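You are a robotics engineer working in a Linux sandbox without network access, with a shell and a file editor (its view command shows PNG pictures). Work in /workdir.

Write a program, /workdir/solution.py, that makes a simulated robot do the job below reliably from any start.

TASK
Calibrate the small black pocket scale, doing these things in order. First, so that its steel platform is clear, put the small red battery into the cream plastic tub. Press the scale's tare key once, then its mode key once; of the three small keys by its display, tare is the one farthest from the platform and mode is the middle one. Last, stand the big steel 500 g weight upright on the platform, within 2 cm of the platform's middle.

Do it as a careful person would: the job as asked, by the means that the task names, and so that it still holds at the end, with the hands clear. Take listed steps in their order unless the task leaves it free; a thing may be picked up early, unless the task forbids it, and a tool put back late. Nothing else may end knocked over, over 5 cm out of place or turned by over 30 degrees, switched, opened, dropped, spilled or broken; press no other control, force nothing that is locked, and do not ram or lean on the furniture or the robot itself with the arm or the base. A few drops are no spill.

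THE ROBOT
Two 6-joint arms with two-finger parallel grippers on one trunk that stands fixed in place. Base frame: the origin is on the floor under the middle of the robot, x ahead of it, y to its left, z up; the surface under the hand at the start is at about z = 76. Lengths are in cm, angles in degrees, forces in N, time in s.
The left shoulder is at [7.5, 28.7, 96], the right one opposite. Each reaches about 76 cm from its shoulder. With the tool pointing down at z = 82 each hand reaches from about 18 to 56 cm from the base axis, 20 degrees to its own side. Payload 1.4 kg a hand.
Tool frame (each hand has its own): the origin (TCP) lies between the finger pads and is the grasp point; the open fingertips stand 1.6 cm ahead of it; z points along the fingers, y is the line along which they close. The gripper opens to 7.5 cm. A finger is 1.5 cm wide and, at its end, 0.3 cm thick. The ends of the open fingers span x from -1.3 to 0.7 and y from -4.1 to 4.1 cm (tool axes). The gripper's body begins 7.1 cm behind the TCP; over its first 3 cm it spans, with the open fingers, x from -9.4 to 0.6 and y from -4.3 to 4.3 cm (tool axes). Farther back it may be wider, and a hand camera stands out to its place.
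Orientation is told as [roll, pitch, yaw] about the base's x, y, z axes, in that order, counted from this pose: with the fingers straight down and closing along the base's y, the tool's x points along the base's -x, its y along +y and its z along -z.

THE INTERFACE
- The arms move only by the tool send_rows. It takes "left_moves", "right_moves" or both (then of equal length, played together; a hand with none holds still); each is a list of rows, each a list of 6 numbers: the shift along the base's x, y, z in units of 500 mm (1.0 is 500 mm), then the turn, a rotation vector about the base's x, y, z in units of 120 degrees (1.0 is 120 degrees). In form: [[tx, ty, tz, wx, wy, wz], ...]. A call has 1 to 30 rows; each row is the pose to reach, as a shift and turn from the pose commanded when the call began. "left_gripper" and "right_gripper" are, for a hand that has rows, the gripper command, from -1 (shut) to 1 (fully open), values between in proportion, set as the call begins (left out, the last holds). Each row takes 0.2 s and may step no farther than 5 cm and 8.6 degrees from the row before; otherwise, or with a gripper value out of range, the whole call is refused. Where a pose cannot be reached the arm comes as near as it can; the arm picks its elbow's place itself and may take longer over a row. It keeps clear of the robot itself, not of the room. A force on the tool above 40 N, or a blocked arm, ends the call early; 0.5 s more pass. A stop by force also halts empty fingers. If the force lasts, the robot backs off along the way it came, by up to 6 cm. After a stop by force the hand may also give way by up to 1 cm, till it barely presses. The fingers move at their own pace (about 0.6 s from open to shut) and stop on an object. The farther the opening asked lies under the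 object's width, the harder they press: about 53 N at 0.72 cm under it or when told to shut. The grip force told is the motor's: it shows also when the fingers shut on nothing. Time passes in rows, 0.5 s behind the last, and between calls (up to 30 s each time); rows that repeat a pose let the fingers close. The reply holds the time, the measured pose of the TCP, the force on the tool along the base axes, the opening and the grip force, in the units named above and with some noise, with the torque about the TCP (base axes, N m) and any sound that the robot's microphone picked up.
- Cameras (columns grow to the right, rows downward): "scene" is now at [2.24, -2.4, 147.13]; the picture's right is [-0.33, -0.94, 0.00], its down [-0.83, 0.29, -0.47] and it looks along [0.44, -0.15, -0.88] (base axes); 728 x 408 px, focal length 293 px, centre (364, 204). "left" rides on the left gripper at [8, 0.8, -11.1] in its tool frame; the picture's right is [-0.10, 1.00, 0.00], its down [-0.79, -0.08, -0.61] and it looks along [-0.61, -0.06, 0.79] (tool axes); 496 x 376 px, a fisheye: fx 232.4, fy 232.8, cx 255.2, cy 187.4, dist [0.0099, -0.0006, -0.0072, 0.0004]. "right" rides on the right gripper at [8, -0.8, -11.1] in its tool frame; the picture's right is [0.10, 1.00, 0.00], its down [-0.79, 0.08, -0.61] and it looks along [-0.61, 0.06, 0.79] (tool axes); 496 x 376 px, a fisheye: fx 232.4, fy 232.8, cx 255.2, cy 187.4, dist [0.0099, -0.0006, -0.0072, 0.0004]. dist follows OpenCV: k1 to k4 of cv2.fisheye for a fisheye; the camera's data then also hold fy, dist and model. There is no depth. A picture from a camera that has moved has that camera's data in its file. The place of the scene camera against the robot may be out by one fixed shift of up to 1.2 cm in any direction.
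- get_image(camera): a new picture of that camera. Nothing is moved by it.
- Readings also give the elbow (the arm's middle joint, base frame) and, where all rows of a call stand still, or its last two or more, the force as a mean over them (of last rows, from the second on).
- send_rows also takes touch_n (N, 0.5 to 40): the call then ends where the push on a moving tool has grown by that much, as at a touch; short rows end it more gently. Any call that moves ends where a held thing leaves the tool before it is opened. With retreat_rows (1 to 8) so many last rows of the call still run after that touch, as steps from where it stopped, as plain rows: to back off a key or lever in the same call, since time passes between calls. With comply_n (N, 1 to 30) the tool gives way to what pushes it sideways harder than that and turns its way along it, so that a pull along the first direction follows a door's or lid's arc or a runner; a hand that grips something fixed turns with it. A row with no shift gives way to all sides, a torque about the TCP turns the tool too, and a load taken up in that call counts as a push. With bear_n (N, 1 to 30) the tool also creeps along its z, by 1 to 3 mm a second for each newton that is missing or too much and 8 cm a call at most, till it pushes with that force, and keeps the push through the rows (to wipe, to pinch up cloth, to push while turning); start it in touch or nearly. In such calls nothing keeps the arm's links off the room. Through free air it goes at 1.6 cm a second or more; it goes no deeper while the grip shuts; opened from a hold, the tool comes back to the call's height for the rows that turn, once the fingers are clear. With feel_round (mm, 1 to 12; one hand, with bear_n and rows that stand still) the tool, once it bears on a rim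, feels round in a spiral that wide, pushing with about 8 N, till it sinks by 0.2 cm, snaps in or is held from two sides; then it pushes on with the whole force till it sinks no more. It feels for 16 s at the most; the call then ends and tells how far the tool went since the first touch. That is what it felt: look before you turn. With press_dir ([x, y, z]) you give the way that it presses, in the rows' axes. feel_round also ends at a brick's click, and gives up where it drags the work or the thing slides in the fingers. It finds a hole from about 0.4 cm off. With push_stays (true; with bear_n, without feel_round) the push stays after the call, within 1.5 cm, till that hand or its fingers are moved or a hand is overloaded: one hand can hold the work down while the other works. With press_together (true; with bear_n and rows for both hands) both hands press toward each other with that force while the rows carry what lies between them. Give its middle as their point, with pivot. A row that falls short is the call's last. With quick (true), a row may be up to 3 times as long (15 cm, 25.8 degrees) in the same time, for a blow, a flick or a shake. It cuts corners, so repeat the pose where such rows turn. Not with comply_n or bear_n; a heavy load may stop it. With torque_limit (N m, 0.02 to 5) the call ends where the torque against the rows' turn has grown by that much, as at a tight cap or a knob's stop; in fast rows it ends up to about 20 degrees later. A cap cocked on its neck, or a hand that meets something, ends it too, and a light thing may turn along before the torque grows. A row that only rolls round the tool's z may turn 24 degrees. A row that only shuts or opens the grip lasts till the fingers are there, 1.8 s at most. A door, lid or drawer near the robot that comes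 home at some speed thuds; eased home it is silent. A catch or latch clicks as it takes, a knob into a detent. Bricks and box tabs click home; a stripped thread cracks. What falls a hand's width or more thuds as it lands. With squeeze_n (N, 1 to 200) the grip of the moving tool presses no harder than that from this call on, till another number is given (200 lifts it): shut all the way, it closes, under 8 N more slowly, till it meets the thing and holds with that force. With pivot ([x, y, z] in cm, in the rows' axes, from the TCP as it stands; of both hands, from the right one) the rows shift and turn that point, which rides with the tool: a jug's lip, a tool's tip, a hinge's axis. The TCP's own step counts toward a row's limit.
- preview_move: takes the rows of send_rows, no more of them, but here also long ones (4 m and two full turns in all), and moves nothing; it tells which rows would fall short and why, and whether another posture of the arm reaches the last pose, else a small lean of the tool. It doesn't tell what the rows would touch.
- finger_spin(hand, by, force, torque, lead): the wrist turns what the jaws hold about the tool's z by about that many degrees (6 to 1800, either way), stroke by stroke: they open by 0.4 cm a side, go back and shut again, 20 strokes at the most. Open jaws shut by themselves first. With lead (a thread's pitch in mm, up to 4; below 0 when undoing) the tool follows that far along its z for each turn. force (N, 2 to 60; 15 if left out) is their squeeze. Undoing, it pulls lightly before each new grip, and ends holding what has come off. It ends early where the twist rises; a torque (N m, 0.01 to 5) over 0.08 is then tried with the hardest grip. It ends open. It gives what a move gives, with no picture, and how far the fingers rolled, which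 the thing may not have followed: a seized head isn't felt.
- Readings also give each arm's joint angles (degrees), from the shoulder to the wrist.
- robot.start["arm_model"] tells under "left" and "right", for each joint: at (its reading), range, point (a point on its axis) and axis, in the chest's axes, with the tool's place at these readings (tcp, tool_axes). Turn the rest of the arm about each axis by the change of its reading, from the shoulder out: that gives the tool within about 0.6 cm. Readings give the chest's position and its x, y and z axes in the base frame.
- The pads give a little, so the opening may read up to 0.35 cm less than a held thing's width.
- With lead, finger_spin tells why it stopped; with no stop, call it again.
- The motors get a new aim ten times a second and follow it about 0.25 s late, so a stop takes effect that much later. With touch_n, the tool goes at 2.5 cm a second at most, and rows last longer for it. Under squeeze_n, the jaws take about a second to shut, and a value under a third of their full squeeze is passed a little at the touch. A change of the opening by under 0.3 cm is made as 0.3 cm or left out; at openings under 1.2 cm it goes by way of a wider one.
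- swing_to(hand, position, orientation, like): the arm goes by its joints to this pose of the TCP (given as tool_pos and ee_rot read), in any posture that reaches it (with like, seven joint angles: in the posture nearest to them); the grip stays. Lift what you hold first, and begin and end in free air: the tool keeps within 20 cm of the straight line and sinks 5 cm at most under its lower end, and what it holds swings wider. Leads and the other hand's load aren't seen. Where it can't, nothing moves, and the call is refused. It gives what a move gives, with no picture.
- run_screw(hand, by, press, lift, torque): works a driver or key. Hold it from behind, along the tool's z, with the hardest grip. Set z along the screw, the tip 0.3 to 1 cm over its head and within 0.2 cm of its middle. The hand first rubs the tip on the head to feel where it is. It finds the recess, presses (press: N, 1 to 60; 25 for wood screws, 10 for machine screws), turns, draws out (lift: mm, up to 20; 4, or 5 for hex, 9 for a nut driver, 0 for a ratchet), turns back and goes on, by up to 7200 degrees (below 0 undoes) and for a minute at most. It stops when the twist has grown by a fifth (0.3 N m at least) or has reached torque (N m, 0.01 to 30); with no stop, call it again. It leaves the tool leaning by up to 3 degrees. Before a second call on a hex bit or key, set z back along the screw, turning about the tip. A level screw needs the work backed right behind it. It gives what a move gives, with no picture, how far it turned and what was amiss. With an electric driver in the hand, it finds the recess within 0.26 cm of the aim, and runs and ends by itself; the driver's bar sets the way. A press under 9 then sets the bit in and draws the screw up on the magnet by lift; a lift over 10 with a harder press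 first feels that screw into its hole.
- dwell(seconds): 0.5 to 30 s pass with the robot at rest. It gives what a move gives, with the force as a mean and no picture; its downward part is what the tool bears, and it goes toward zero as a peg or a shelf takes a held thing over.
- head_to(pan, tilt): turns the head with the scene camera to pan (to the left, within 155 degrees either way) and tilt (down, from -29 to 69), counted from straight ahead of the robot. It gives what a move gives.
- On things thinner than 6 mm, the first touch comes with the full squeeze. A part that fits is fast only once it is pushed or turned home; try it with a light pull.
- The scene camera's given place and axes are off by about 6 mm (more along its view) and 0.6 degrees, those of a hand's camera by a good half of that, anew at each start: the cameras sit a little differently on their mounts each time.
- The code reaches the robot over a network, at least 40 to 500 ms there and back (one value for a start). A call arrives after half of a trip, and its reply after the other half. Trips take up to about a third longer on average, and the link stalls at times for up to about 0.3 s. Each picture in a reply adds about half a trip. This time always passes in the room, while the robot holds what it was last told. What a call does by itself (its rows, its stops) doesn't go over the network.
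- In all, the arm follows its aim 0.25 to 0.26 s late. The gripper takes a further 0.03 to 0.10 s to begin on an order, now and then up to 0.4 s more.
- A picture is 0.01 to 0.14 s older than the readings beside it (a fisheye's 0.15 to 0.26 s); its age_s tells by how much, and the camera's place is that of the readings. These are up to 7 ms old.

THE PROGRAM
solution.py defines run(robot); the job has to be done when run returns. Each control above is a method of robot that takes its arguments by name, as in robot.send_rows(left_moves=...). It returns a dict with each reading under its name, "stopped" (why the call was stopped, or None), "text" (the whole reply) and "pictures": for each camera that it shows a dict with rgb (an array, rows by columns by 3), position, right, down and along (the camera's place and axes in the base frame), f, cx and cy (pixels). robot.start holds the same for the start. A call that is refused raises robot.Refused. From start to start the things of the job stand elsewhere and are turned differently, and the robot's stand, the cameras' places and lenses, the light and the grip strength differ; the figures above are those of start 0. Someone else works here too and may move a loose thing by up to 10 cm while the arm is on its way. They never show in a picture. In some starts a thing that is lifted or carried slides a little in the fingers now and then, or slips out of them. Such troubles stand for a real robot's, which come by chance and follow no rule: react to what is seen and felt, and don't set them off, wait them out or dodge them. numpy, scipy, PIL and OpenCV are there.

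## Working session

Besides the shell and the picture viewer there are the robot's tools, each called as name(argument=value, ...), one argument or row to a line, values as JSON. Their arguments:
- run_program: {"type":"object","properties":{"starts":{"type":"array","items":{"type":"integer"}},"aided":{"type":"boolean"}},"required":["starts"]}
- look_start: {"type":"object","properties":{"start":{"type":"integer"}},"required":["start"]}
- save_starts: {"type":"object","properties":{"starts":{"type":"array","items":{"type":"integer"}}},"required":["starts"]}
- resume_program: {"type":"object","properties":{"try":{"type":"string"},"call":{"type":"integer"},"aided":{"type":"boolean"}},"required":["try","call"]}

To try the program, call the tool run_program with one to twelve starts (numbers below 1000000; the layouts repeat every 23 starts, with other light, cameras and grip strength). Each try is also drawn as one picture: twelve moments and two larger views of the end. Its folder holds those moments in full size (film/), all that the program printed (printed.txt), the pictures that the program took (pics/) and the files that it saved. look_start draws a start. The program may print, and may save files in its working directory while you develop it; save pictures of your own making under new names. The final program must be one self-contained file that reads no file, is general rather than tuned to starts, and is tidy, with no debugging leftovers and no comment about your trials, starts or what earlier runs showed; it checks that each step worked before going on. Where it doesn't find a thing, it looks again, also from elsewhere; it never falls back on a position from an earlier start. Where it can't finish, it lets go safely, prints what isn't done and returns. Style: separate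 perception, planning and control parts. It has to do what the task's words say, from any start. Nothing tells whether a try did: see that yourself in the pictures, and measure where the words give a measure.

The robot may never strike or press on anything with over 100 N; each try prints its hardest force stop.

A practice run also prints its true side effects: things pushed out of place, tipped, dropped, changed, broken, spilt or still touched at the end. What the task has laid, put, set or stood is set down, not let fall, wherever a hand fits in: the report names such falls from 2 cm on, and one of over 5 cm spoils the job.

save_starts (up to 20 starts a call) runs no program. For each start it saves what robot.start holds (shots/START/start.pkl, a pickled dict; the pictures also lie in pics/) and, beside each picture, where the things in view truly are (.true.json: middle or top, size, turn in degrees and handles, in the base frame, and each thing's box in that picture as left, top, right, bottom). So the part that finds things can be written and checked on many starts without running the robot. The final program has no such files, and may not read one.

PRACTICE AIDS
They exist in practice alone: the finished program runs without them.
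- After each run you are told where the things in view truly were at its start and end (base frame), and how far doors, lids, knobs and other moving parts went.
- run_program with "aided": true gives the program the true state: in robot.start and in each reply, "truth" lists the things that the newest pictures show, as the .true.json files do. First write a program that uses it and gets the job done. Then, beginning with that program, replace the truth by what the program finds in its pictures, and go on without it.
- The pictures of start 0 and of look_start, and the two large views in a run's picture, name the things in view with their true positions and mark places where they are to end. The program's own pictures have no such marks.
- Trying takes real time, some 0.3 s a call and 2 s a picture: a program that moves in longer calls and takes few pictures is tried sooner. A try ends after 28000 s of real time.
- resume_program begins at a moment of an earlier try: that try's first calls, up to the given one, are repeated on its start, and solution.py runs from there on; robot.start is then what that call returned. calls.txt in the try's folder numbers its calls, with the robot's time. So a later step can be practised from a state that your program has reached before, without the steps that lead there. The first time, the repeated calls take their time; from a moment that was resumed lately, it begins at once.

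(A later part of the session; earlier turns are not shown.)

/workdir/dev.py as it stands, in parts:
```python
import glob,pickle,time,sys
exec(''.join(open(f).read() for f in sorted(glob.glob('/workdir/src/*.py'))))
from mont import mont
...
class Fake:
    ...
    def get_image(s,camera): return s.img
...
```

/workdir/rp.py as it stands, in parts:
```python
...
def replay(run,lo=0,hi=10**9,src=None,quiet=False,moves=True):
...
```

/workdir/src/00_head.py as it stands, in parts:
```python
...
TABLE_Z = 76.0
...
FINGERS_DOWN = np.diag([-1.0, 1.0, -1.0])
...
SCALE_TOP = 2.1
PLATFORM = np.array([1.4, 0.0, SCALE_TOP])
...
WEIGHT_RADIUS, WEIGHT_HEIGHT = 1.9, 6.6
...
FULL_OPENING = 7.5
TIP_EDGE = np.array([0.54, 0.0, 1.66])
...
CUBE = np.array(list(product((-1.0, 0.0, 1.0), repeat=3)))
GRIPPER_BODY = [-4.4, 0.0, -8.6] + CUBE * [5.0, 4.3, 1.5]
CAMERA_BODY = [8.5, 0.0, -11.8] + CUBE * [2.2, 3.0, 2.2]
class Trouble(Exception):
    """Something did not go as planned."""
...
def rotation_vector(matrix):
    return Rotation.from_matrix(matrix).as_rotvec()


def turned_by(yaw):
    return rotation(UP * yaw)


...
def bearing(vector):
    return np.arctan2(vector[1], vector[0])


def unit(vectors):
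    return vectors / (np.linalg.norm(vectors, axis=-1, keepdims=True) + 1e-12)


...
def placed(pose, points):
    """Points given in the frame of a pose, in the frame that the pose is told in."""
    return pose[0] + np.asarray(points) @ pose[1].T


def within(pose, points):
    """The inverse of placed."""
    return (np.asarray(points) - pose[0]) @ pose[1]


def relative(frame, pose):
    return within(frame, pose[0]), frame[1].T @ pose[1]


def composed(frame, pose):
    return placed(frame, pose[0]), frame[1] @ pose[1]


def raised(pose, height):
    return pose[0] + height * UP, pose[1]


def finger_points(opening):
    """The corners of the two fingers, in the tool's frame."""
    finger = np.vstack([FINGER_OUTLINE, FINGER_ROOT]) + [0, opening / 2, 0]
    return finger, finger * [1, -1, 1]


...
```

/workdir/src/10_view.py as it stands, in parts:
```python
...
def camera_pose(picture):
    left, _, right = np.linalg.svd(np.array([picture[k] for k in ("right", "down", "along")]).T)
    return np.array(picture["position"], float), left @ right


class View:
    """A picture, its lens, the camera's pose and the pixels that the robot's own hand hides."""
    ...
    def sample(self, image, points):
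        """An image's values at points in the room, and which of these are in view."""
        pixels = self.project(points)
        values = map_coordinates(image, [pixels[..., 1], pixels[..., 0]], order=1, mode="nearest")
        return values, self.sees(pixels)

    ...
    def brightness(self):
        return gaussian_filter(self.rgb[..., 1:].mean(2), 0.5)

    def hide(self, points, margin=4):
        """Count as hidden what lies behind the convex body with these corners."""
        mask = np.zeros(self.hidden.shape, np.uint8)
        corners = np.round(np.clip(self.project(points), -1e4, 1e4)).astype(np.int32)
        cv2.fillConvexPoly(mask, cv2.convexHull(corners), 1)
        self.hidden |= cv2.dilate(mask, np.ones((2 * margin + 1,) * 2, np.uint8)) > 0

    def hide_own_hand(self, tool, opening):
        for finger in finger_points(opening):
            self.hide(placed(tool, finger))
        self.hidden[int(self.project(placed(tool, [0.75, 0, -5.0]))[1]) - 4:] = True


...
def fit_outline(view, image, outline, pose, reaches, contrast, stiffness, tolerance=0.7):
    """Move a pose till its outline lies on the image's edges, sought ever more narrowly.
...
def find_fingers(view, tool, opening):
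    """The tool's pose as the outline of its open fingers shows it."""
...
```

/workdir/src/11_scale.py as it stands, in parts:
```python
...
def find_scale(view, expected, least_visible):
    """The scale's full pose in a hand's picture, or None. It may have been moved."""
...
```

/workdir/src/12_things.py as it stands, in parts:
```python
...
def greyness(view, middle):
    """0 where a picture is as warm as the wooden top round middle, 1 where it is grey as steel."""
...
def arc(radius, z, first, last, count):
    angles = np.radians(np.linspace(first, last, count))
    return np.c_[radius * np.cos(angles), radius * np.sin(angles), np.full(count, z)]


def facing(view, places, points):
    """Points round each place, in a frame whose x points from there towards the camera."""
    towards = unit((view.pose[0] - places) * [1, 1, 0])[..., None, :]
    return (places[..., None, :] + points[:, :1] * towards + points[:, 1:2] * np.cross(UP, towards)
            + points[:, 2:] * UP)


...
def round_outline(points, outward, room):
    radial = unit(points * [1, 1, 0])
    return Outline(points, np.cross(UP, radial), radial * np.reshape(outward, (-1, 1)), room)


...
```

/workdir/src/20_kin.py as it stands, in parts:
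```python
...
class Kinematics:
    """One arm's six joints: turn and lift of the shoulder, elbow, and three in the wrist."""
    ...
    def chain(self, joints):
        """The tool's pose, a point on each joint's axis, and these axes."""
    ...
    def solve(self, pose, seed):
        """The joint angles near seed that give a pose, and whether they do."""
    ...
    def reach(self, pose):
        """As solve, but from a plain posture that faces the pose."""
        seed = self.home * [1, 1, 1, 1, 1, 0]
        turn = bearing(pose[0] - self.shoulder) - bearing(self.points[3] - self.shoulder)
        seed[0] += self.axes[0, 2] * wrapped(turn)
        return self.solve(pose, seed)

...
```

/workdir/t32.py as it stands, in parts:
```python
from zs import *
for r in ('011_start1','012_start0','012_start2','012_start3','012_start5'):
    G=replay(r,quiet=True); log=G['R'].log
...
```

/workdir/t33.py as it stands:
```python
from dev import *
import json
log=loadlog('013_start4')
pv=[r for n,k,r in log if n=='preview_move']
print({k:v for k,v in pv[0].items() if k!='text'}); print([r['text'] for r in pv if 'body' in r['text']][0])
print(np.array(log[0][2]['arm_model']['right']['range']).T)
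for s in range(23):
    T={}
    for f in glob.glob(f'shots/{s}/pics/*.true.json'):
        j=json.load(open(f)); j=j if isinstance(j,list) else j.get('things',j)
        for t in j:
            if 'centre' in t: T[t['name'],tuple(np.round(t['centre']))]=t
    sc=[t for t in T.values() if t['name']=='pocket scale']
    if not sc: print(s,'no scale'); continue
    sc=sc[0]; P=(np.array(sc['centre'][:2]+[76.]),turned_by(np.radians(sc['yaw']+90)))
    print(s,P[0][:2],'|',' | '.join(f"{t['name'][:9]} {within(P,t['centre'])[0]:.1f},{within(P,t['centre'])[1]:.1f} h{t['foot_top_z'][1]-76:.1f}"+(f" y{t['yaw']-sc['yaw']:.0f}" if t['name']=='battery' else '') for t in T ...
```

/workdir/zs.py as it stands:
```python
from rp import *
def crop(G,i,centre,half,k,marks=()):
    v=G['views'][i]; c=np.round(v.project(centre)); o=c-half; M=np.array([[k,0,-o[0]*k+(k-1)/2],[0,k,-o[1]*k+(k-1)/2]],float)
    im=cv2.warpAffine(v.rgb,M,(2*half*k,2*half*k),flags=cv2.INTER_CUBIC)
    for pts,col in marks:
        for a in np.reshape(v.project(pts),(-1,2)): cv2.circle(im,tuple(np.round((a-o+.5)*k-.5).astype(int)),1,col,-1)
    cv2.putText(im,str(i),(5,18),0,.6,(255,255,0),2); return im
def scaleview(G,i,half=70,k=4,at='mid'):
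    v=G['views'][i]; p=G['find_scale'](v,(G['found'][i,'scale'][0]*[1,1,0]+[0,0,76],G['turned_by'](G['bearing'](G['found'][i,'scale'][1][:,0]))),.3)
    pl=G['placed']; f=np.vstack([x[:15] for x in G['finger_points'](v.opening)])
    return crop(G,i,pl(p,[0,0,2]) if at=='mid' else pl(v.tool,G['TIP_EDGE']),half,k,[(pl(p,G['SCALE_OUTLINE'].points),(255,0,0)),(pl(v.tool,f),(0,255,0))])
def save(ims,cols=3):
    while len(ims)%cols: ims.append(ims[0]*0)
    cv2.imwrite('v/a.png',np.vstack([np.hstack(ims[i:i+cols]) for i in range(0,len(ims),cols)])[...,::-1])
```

```bash
cd /workdir && cat runs/013_start4/printed.txt | cut -c1-1500; sed -i '3,5d' t33.py && sed -i "s/^print(np.array(log.*/print(np.array(loadlog('012_start4')[0][2]['arm_model']['right']['range']).T)/" t33.py && python t33.py
```

```text
{'stopped': None, 'text': 'every row is in reach', 'every row is in reach': '', 'truth': [{'name': 'battery', 'centre': [31.9, -25.9, 78.6], 'size': [4.4, 1.0, 1.0], 'yaw': -61.0, 'tilt': 3, 'foot_top_z': [78.0, 79.3]}, {'name': 'spent battery tub', 'centre': [42.1, -9.3, 79.0], 'size': [7.2, 7.0, 6.0], 'yaw': -25.0, 'tilt': 0, 'foot_top_z': [76.0, 82.0]}, {'name': 'calibration weight', 'centre': [24.0, -44.0, 79.3], 'size': [3.8, 3.8, 6.6], 'yaw': 144.0, 'tilt': 0, 'foot_top_z': [76.0, 82.6]}, {'name': 'pocket scale platform', 'top': [35.3, -28.2, 78.1], 'size': [5.5, 7.8], 'yaw': -135.0}, {'name': 'pocket scale', 'centre': [34.3, -27.2, 77.1], 'size': [7.7, 12.7, 2.1], 'yaw': -135.0, 'tilt': 0, 'foot_top_z': [76.0, 78.1]}, {'name': 'tester slider', 'centre': [18.2, -58.8, 77.7], 'handles': [[-45.8, -47.1, 154.3]], 'moves': 'slides', 'axis': [-0.71, -0.71, 0.0], 'now': 0.0, 'shut_open': [0.0, 2.0]}, {'name': 'woven mat', 'centre': [50.2, -46.0, 76.1], 'corners': [[45.6, -73.9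, 76.1], [78.1, -41.4, 76.1], [54.8, -18.0, 76.1], [22.3, -50.6, 76.1]], 'top_z': 76.1, 'own_corners': [[54.8, -18.0, 76.1], [22.3, -50.6, 76.1], [45.6, -73.9, 76.1], [78.1, -41.4, 76.1]], 'lies_open': 1.0}, {'name': 'battery tester', 'centre': [17.4, -62.6, 77.0], 'size': [9.6, 6.6, 2.0], 'yaw': -135.0, 'tilt': 0, 'foot_top_z': [76.0, 78.0]}], 'pictures': {}}
{'stopped': None, 'text': "right hand would fall short: row 1 (row 1: the arm would meet the robot's body; short by 6.1 cm and 13.0 degrees; no clear posture reaches the last pose from here)", 'right hand would fall short': "row 1 (row 1: the arm would meet the robot's body; short by 6.1 cm and 13.0 degrees; no clear posture reaches the last pose from here)", 'truth': [{'name': 'battery', 'centre': [31.9, -25.9, 78.6], 'size': [4.4, 1.0, 1.0], 'yaw': -61.0, 'tilt': 3, 'foot_top_z': [78.0, 79.3]}, {'name': 'spent battery tub', 'centre': [42.1, -9.3, 79.0], 'size': [7.2, 7.0, 6.0], 'yaw': -25.0, 'tilt': 0, 'foot_top_z': [76.0, 82.0]}, {'name': 'calibration weight', 'centre': [24.0, -44.0, 79.3], 'size': [3.8, 3.8, 6.6], 'yaw': 144.0, 'tilt': 0, 'foot_top_z': [76.0, 82.6]}, {'name': 'pocket scale platform', 'top': [35.3, -28.2, 78.1], 'size': [5.5, 7.8], 'yaw': -135.0}, {'name': 'pocket scale', 'centre': [34.3, -27.2, 77.1], 'size': [7.7, 12.7, 2.1], 'yaw': -135.0, 'tilt': 0, 'foot_top_z': [76.0, 78.1]}, {'name': 'tester slider', 'centre': [18.2, -58.8, 77.7], 'handles': [[-45.8, -47.1, 154.3]], 'moves': 'slides', 'axis': [-0.71, -0.71, 0.0], 'now': 0.0, 'shut_open': [0.0, 2.0]}, {'name': 'woven mat', 'centre': [50.2, -46.0, 76.1], 'corners': [[45.6, -73.9, 76.1], [78.1, -41.4, 76.1], [54.8, -18.0, 76.1], [22.3, -50.6, 76.1]], 'top_z': 76.1, 'own_corners': [[54.8, -18.0, 76.1], [22.3, -50.6, 76.1], [45.6, -73.9, 76.1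], [78.1, -41.4, 76.1]], 'lies_open': 1.0}, {'name': 'battery t
0 ['..BBBB', '.BBBBB']
12 ['..BBBB', 'BBBBBB']
24 ['..BBBB', 'BBBBBB']
45 ['.BBBBB', 'BBBBBB']
90 ['...BBB', '..BBBB']
[[-148.  -88.    0.    2.  -88.    2. -118.]
 [ 173.  118.    0.  175.   88.  178.  118.]]Traceback (most recent call last):
  File "/workdir/t33.py", line 13, in <module>
    print(s,P[0][:2],'|',' | '.join(f"{t['name'][:9]} {within(P,t['centre'])[0]:.1f},{within(P,t['centre'])[1]:.1f} h{t['foot_top_z'][1]-76:.1f}"+(f" y{t['yaw']-sc['yaw']:.0f}" if t['name']=='battery' else '') for t in T.values() if t is not sc and (ground_distance(t['centre'],P[0])<24 or t['foot_top_z'][1]>86)))
                         ~~~~~~~~~~^^^^^^^^^^^^^^^^^^^^^^^^^^^^^^^^^^^^^^^^^^^^^^^^^^^^^^^^^^^^^^^^^^^^^^^^^^^^^^^^^^^^^^^^^^^^^^^^^^^^^^^^^^^^^^^^^^^^^^^^^^^^^^^^^^^^^^^^^^^^^^^^^^^^^^^^^^^^^^^^^^^^^^^^^^^^^^^^^^^^^^^^^^^^^^^^^^^^^^^^^^^^^^^^^^^^^^^^^^^^^^^^^^^^^^^^^^^^^^^^^^^^^^^^^^^^^^^^^^^^^^^^^^^^^^^^^^^^^^
  File "/workdir/t33.py", line 13, in <genexpr>
    print(s,P[0][:2],'|',' | '.join(f"{t['name'][:9]} {within(P,t['centre'])[0]:.1f},{within(P,t['centre'])[1]:.1f} h{t['foot_top_z'][1]-76:.1f}"+(f" y{t['yaw']-sc['yaw']:.0f}" if t['name']=='battery' else '') for t in T.values() if t is not sc and (ground_distance(t['centre'],P[0])<24 or t['foot_top_z'][1]>86)))
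                                                                                                                                                                                                                                                                                                  ~^^^^^^^^^^^^^^
KeyError: 'foot_top_z'
```

```bash
cd /workdir && sed -i "s/if 'centre' in t: T/if 'foot_top_z' in t: T/; s/\[:9\]/[:7]/" t33.py && python t33.py | cut -c1-260
```

```text
[[-148.  -88.    0.    2.  -88.    2. -118.]
 [ 173.  118.    0.  175.   88.  178.  118.]]
0 [38.5 -5. ] | battery 0.5,-1.7 h3.1 y184 | calibra -9.9,-12.4 h6.6
1 [43.5  0. ] | battery 4.2,2.0 h3.1 y-68 | spent b -5.3,10.9 h6.0 | calibra 0.5,-13.4 h6.6
2 [48.5  0. ] | battery -1.5,1.7 h3.1 y221 | spent b -1.6,19.2 h6.0 | calibra -4.3,-9.1 h6.6
3 [48.5  0. ] | battery -0.5,1.9 h3.1 y252 | spent b -7.9,9.6 h6.0
4 [ 34.3 -27.2] | battery -2.6,-0.8 h3.3 y74 | spent b -7.1,18.2 h6.0 | calibra 4.6,-19.2 h6.6
5 [43.5  5. ] | battery -1.2,0.1 h3.1 y236 | calibra -10.4,-17.8 h6.6
6 [43.5  0. ] | battery 3.5,-0.6 h3.1 y-12 | spent b -5.8,22.4 h6.0
7 [43.5  0. ] | battery 2.2,1.3 h3.1 y193 | spent b -13.0,13.2 h6.0 | calibra 1.7,-18.2 h6.6
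8 [43.5  0. ] | battery 0.6,-1.8 h3.1 y150 | calibra -2.2,-12.8 h6.6
9 [48.5  0. ] | battery 2.1,1.6 h3.1 y200 | spent b 2.8,19.3 h6.0 | calibra -2.2,-17.3 h6.6
10 [43.5 -5. ] | battery -1.4,0.7 h3.1 y-84
11 [38.5  0. ] | battery 1.3,1.8 h3.1 y172 | spent b -8.4,12.3 h6.0 | calibra -7.0,-15.5 h6.6
12 [48.5 -5. ] | battery -4.6,2.8 h3.2 y152 | spent b 1.1,21.2 h6.0
13 [43.5  0. ] | battery 3.9,1.8 h3.1 y248 | spent b -0.4,19.0 h6.0 | calibra 4.8,-9.6 h6.6
14 [48.5  0. ] | battery -3.4,2.0 h3.2 y-87 | spent b -10.3,15.3 h6.0 | calibra 2.0,-18.8 h6.6
15 [43.5  5. ] | battery -2.2,-3.2 h3.1 y83 | spent b -8.7,18.7 h6.0
16 [43.5  5. ] | battery -0.9,-2.5 h3.1 y-44 | spent b -4.4,14.8 h6.0 | calibra 3.6,-22.3 h6.6
17 [38.5 -5. ] | battery 0.5,1.4 h3.1 y26 | spent b -1.9,11.3 h6.0 | calibra -0.4,-21.6 h6.6
18 [43.5  0. ] | battery -2.0,2.7 h3.1 y73 | spent b -5.7,10.4 h6.0 | calibra 1.5,-21.0 h6.6
19 [53.5  0. ] | battery 2.1,1.0 h3.1 y257 | spent b -7.0,16.3 h6.0 | calibra -1.2,-16.0 h6.6
20 [38.5 -5. ] | battery -1.6,1.5 h3.1 y266 | spent b -7.4,11.3 h6.0 | calibra 4.9,-9.7 h6.6
21 [38.5  0. ] | battery -0.8,0.3 h3.1 y245 | spent b -5.3,11.8 h6.0 | calibra 2.1,-20.0 h6.6
22 [38.5  0. ] | battery -1.8,0.0 h3.1 y231 | spent b -1.6,13.2 h6.0 | calibra -0.9,-19.1 h6.6
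```

```bash
cd /workdir && cp -r src src_ctx3 && cat > src/30_hand.py <<'E'
# ----------------------------------------------------------------------------------------------
# Control: one arm
# ----------------------------------------------------------------------------------------------

class Hand:
    """One arm with its gripper and camera.

    The joints read a few degrees off: every close sight of the level scale corrects these offsets,
    and all poses here are the corrected ones. Friction holds each joint behind its command by its
    dead band, so the rows that are sent lead each joint by nearly as much.
    """
    DEAD_BAND = np.radians([0.15, 0.55, 0.3, 0.3, 0.15, 0.15])
    STIFFNESS = np.array([8000, 8000, 8000, 3000, 1500, 1500])    # N cm per radian
    OFFSET_SHARE = np.array([0.0, 0.4, 0.5, 1.0, 1.0, 0.0])
    SHOULDER, ELBOW, FINE_JOINTS = 1, 2, [1, 3, 4]
    ROW_SHIFT, ROW_TURN = 2.0, np.radians(4.0)

    def __init__(self, robot, side):
        self.robot, self.side = robot, side
        self.kinematics = Kinematics(robot.start, side)
        self.offsets, self.lead = np.zeros(6), np.zeros(6)
        self.clicks = 0
        self._read(robot.start)
        picture = robot.start["pictures"][side]
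        self.told_mount = relative(self.pose, camera_pose(picture))
        self.mount, self.mount_score = self.told_mount, 0.0
        self._view(picture)

    @property
    def pose(self):
        return self.kinematics.pose(self.joints + self.offsets)

    @property
    def tip(self):
        return placed(self.pose, TIP_EDGE)

    def _read(self, reply):
        angles = Rotation.from_euler("xyz", reply[f"{self.side}_ee_rot"], degrees=True)
        pose = np.array(reply[f"{self.side}_tool_pos"], float), angles.as_matrix() @ FINGERS_DOWN
        seed = np.radians(reply[f"{self.side}_joint angles"])[Kinematics.JOINTS]
        self.joints = self.kinematics.solve(pose, seed)[0]
        self.opening = reply[f"{self.side}_width"]
        self.clicks += "click" in str(reply.get("heard"))

    def _rows(self, commands):
        """The robot's rows for commands that are given as joint angles."""
        start, rows = self.kinematics.pose(self.joints + self.lead), []
        for position, axes in map(self.kinematics.pose, commands):
            turn = np.degrees(rotation_vector(axes @ start[1].T))
            rows.append(np.r_[(position - start[0]) / 50, turn / 120].tolist())
        return {f"{self.side}_moves": rows}

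    def _send(self, commands, **options):
        """Play commands, and rest at the last."""
        try:
            reply = self.robot.send_rows(**self._rows([*commands, commands[-1]]), **options)
        except self.robot.Refused as refusal:
            raise Trouble(f"a move was refused: {refusal}") from refusal
        self._read(reply)
        if reply["stopped"] or "out of reach" in reply["text"]:
            self.lead = np.zeros(6)
            raise Trouble(f"the {self.side} arm stopped short: {reply['stopped'] or 'out of reach'}")

    def _follow(self, path, lead, before=()):
        """Take the joints along a path, each led by its dead band, after some commands before."""
        commands = list(before)
        for last, joints in zip([self.joints, *path], path):
            lead = np.clip(lead + 20 * (joints - last), -self.DEAD_BAND, self.DEAD_BAND)
            commands.append(joints + lead)
        self._send(commands)
        self.lead = lead

    def has_room(self, pose):
        """Whether the arm keeps well clear of the robot's own body at a pose."""
        inwards = unit((self.kinematics.shoulder - pose[0]) * [1, 1, 0])
        joints, _ = self.kinematics.reach((pose[0] + 3.0 * inwards, pose[1]))
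        if joints[self.ELBOW] < np.radians(130):
            return True
        return "body" not in self.robot.preview_move(**self._rows([joints - self.offsets]))["text"]

    def move(self, target, step=ROW_SHIFT):
        """Go straight to a pose, setting off and arriving gently."""
        start, first = self.pose, self.joints + self.offsets
        last, reached = self.kinematics.reach(target)
        if not reached:
            raise Trouble(f"the {self.side} hand cannot reach {np.round(target[0]).tolist()}")
        turn = max(abs(last - first).max(), np.linalg.norm(rotation_vector(target[1] @ start[1].T)))
        count = int(max(np.linalg.norm(target[0] - start[0]) / step, turn / self.ROW_TURN)) + 2
        path = []
        for share in (1 - np.cos(np.linspace(0, np.pi, count + 1)[1:])) / 2:
            seed = first + share * (last - first)
            pose = start[0] + share * (target[0] - start[0]), self.kinematics.pose(seed)[1]
            path.append(self.kinematics.solve(pose, seed)[0] - self.offsets)
        for part in np.array_split(path, -(-count // 29)):
            self._follow(part, self.lead)

    def rise(self, z, step=ROW_SHIFT):
        """Go straight up till the fingertips are at least at this height."""
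        for _ in range(2):
            if self.tip[2] < z - 0.7:
                self.move(raised(self.pose, z - self.tip[2]), step)

    def levers(self, point):
        """How a point that rides on the hand shifts for a turn of each joint."""
        _, points, axes = self.kinematics.chain(self.joints + self.offsets)
        return np.cross(axes, point - points)

    def sinking_way(self, point):
        """How a point shifts for each cm that it sinks by the shoulder alone."""
        lever = self.levers(point)[self.SHOULDER]
        return lever / -lever[2]

    def nudge(self, point, shift, by_shoulder=True, before=()):
        """Shift a point finely. The fewer joints have to break loose for it, the truer it goes.

        Without the shoulder, the point ends elsewhere on the same sinking way.
        """
        levers, change = self.levers(point), np.zeros(6)
        change[self.FINE_JOINTS] = np.linalg.solve(levers[self.FINE_JOINTS].T, shift)
        change[self.SHOULDER] *= by_shoulder
        change[abs(change) * np.linalg.norm(levers, axis=1) < 0.03] = 0
        resting = self.lead * np.isin(range(6), self.FINE_JOINTS)
        self._follow([self.joints + share * change for share in (0.3, 0.7, 1.0)],
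                     np.where(change, np.sign(change) * self.DEAD_BAND, resting), before)

    def _pressing(self, point, forces):
        """Commands that press down by these forces at a point in touch, and not sideways."""
        give = -self.levers(point)[:, 2] / self.STIFFNESS
        return [self.joints + self.lead + force * give for force in forces]

    def bear(self, point, newtons):
        """Press down harder at a point; below 0, take up a load there."""
        self._send(self._pressing(point, newtons * np.array([0.3, 0.7, 1.0])))

    def tap(self, point, newtons):
        """Press briefly at a point that is in touch, and lift off again in the same move."""
        pressing = self._pressing(point, newtons * np.array([0.25, 0.5, 0.75, 1, 1, 0.65, 0.3, 0]))
        self.nudge(point, -1.2 * self.sinking_way(point), before=pressing)

    def lower_till_borne(self, most):
        """Sink in small steps till the hand no longer follows. Tells whether that came to pass."""
        floor = self.tip[2] - most
        while (before := self.tip[2]) > floor:
            self.move(raised(self.pose, -0.45))
            if before - self.tip[2] < 0.15:
                return True
        return False

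    def grip(self, opening, squeeze=200):
        command = float(np.clip(2 * opening / FULL_OPENING - 1, -1, 1))
        self._send([self.joints + self.lead] * 4, squeeze_n=squeeze, **{f"{self.side}_gripper": command})

    def look(self):
        """A new picture from this hand. The camera's pose in it gives the joints most finely."""
        picture = self.robot.get_image(camera=self.side)["pictures"][self.side]
        tool = composed(camera_pose(picture), relative(self.told_mount, (np.zeros(3), np.eye(3))))
        self.joints = self.kinematics.solve(tool, self.joints)[0]
        return self._view(picture)

    def _view(self, picture):
        """The best picture of the open fingers shows how the camera really sits on the hand."""
        if self.opening > FULL_OPENING - 0.3:
            view = View(picture, composed(self.pose, self.told_mount))
            fingers = find_fingers(view, self.pose, self.opening)
            if fingers.score > max(self.mount_score, 0.55):
                self.mount, self.mount_score = relative(fingers.pose, view.pose), fingers.score
        view = View(picture, composed(self.pose, self.mount))
        view.hide_own_hand(self.pose, self.opening)
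        return view

    def hide_in(self, view):
        """Mark what this arm hides from the head's camera."""
        tool, points, _ = self.kinematics.chain(self.joints + self.offsets)
        view.hide(placed(tool, np.vstack([*finger_points(self.opening), GRIPPER_BODY])), 1)
        view.hide(placed(tool, CAMERA_BODY), 1)
        for ends in zip(points[1:], [*points[2:], placed(tool, GRIPPER_BODY.mean(0))]):
            view.hide(np.vstack([end + 2.5 * CUBE for end in ends]), 1)

    def level(self, view, scale):
        """Correct the joints' offsets so that the scale stands level on the table in this view."""
        seen = relative(self.pose, scale)
        for _ in range(2):
            tool, _, axes = self.kinematics.chain(self.joints + self.offsets)
            scale = composed(tool, seen)
            platform, normal = placed(scale, PLATFORM), scale[1][:, 2]
            slope = np.c_[np.cross(axes, normal)[:, :2], self.levers(platform)[:, 2]].T
            error = np.r_[-normal[:2], TABLE_Z + SCALE_TOP - platform[2]]
            self.offsets += self.OFFSET_SHARE * (np.linalg.pinv(slope * self.OFFSET_SHARE) @ error)
        view.pose = composed(self.pose, self.mount)
        return composed(self.pose, seen)


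E
cat > t34.py <<'E'
from zs import *
import types
G2={}; M=types.ModuleType('new'); sys.modules['new']=M; G2=M.__dict__; exec(''.join(open(f).read() for f in sorted(glob.glob('/workdir/src/*.py'))),G2)
globals().update({k:v for k,v in G2.items() if k[0]!='_'})
def find_on(view,scale):
    expected=placed(scale,PLATFORM)
    foot=arc(WEIGHT_RADIUS,0.05,-75,75,24)
    outline=round_outline(foot,np.ones(len(foot)),np.ones(len(foot)))
    image=np.log(view.brightness()+8)
    out=[]
    for place in [expected,*(expected+arc(1.2,0,0,300,6))]:
        f=fit_outline(view,image,outline,(place,turned_by(bearing(view.pose[0]-place))),(0.8,0.4,0.2),0.3,[0.02,0.02,1e3]+[1e4]*3,tolerance=1.2)
        out.append(f)
    return out,outline
ims=[]
for r in ('011_start1','012_start0','012_start2','012_start3','012_start5'):
    G=replay(r,quiet=True); k=list(G['views']); sc=[p for (i,n),p in G['found'].items() if n=='scale'][-1]
    for i in k[-2:]:
        v=G['views'][i]; hid=v.hidden.copy()
        v.hide(placed(sc,PLATFORM)+np.vstack([arc(WEIGHT_RADIUS+.2,z,0,330,12) for z in (0,WEIGHT_HEIGHT)]))
        s=find_scale(v,sc,.3); v.hidden=hid
        if s is None: print(r,i,'no scale'); continue
        out,ol=find_on(v,s); b=max(out,key=lambda f:f.score)
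        g=greyness(v,s[0]); 
        vals=[v.sample(g,facing(v,b.pose[0],p))[0].mean() for p in (arc(0.9,6.6,0,320,9),arc(1.9,3.6,-70,70,9),arc(1.9,0.8,-60,60,9))]
        print(r,i,[round(f.score,2) for f in out],within(s,b.pose[0])-PLATFORM,np.array(vals), 'true',within((np.array(G['R'].truth['pocket scale platform']['top']),turned_by(np.radians(G['R'].truth['pocket scale platform']['yaw']+90))),G['R'].truth['calibration weight']['centre']))
        ims.append(crop(G,i,placed(s,[1.4,0,4]),75,2,[(placed(b.pose,ol.points),(255,0,0)),(facing(v,b.pose[0],arc(1.55,6.35,100,260,20)),(0,0,255)),(facing(v,b.pose[0],arc(1.9,3.6,-70,70,9)),(0,255,0))]))
save(ims,5)
E
python t34.py
```

```text
011_start1 133 [np.float64(1.0), np.float64(1.0), 0.0, np.float64(1.0), 0.0, np.float64(1.0), np.float64(1.0)] [-0.02 -0.03 -0.  ] [1.   0.53 0.84] true [0.  0.  3.3]
011_start1 135 [np.float64(1.0), np.float64(1.0), 0.0, 0.0, 0.0, np.float64(1.0), np.float64(1.0)] [-0.11  0.02  0.  ] [1.   0.83 0.9 ] true [0.  0.  3.3]
012_start0 150 [np.float64(0.75), np.float64(0.75), 0.0, np.float64(0.79), 0.0, np.float64(0.75), 0.0] [-0.05  0.08  0.  ] [0.83 0.04 0.85] true [-0.1  0.   3.3]
012_start0 152 [np.float64(0.92), np.float64(0.92), 0.0, np.float64(0.92), 0.0, 0.0, 0.0] [-0.09  0.04  0.  ] [0.86 0.2  0.81] true [-0.1  0.   3.3]
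012_start2 123 [np.float64(0.58), np.float64(0.58), 0.0, 0.0, 0.0, 0.0, 0.0] [ 0.33  0.2  -0.  ] [0.82 0.09 0.83] true [0.3 0.2 3.3]
012_start2 125 [np.float64(0.75), np.float64(0.75), 0.0, 0.0, 0.0, 0.0, 0.0] [ 0.29  0.18 -0.  ] [0.86 0.27 0.83] true [0.3 0.2 3.3]
012_start3 134 [np.float64(0.67), 0.0, 0.0, 0.0, np.float64(0.67), np.float64(0.62), 0.0] [-0.76 -0.03  0.  ] [0.88 0.15 0.84] true [-0.8 -0.1  3.3]
012_start3 136 [np.float64(0.88), 0.0, 0.0, np.float64(0.83), np.float64(0.83), np.float64(0.79), 0.0] [-0.79 -0.08  0.01] [0.9  0.31 0.84] true [-0.8 -0.1  3.3]
012_start5 138 [np.float64(0.79), 0.0, np.float64(0.83), np.float64(0.83), np.float64(0.83), np.float64(0.75), 0.0] [-0.21  0.06 -0.  ] [0.86 0.06 0.8 ] true [-0.3  0.   3.3]
012_start5 140 [np.float64(0.83), 0.0, 0.0, 0.0, np.float64(0.79), np.float64(0.79), 0.0] [-0.22  0.03  0.  ] [0.74 0.23 0.77] true [-0.3  0.   3.3]
```

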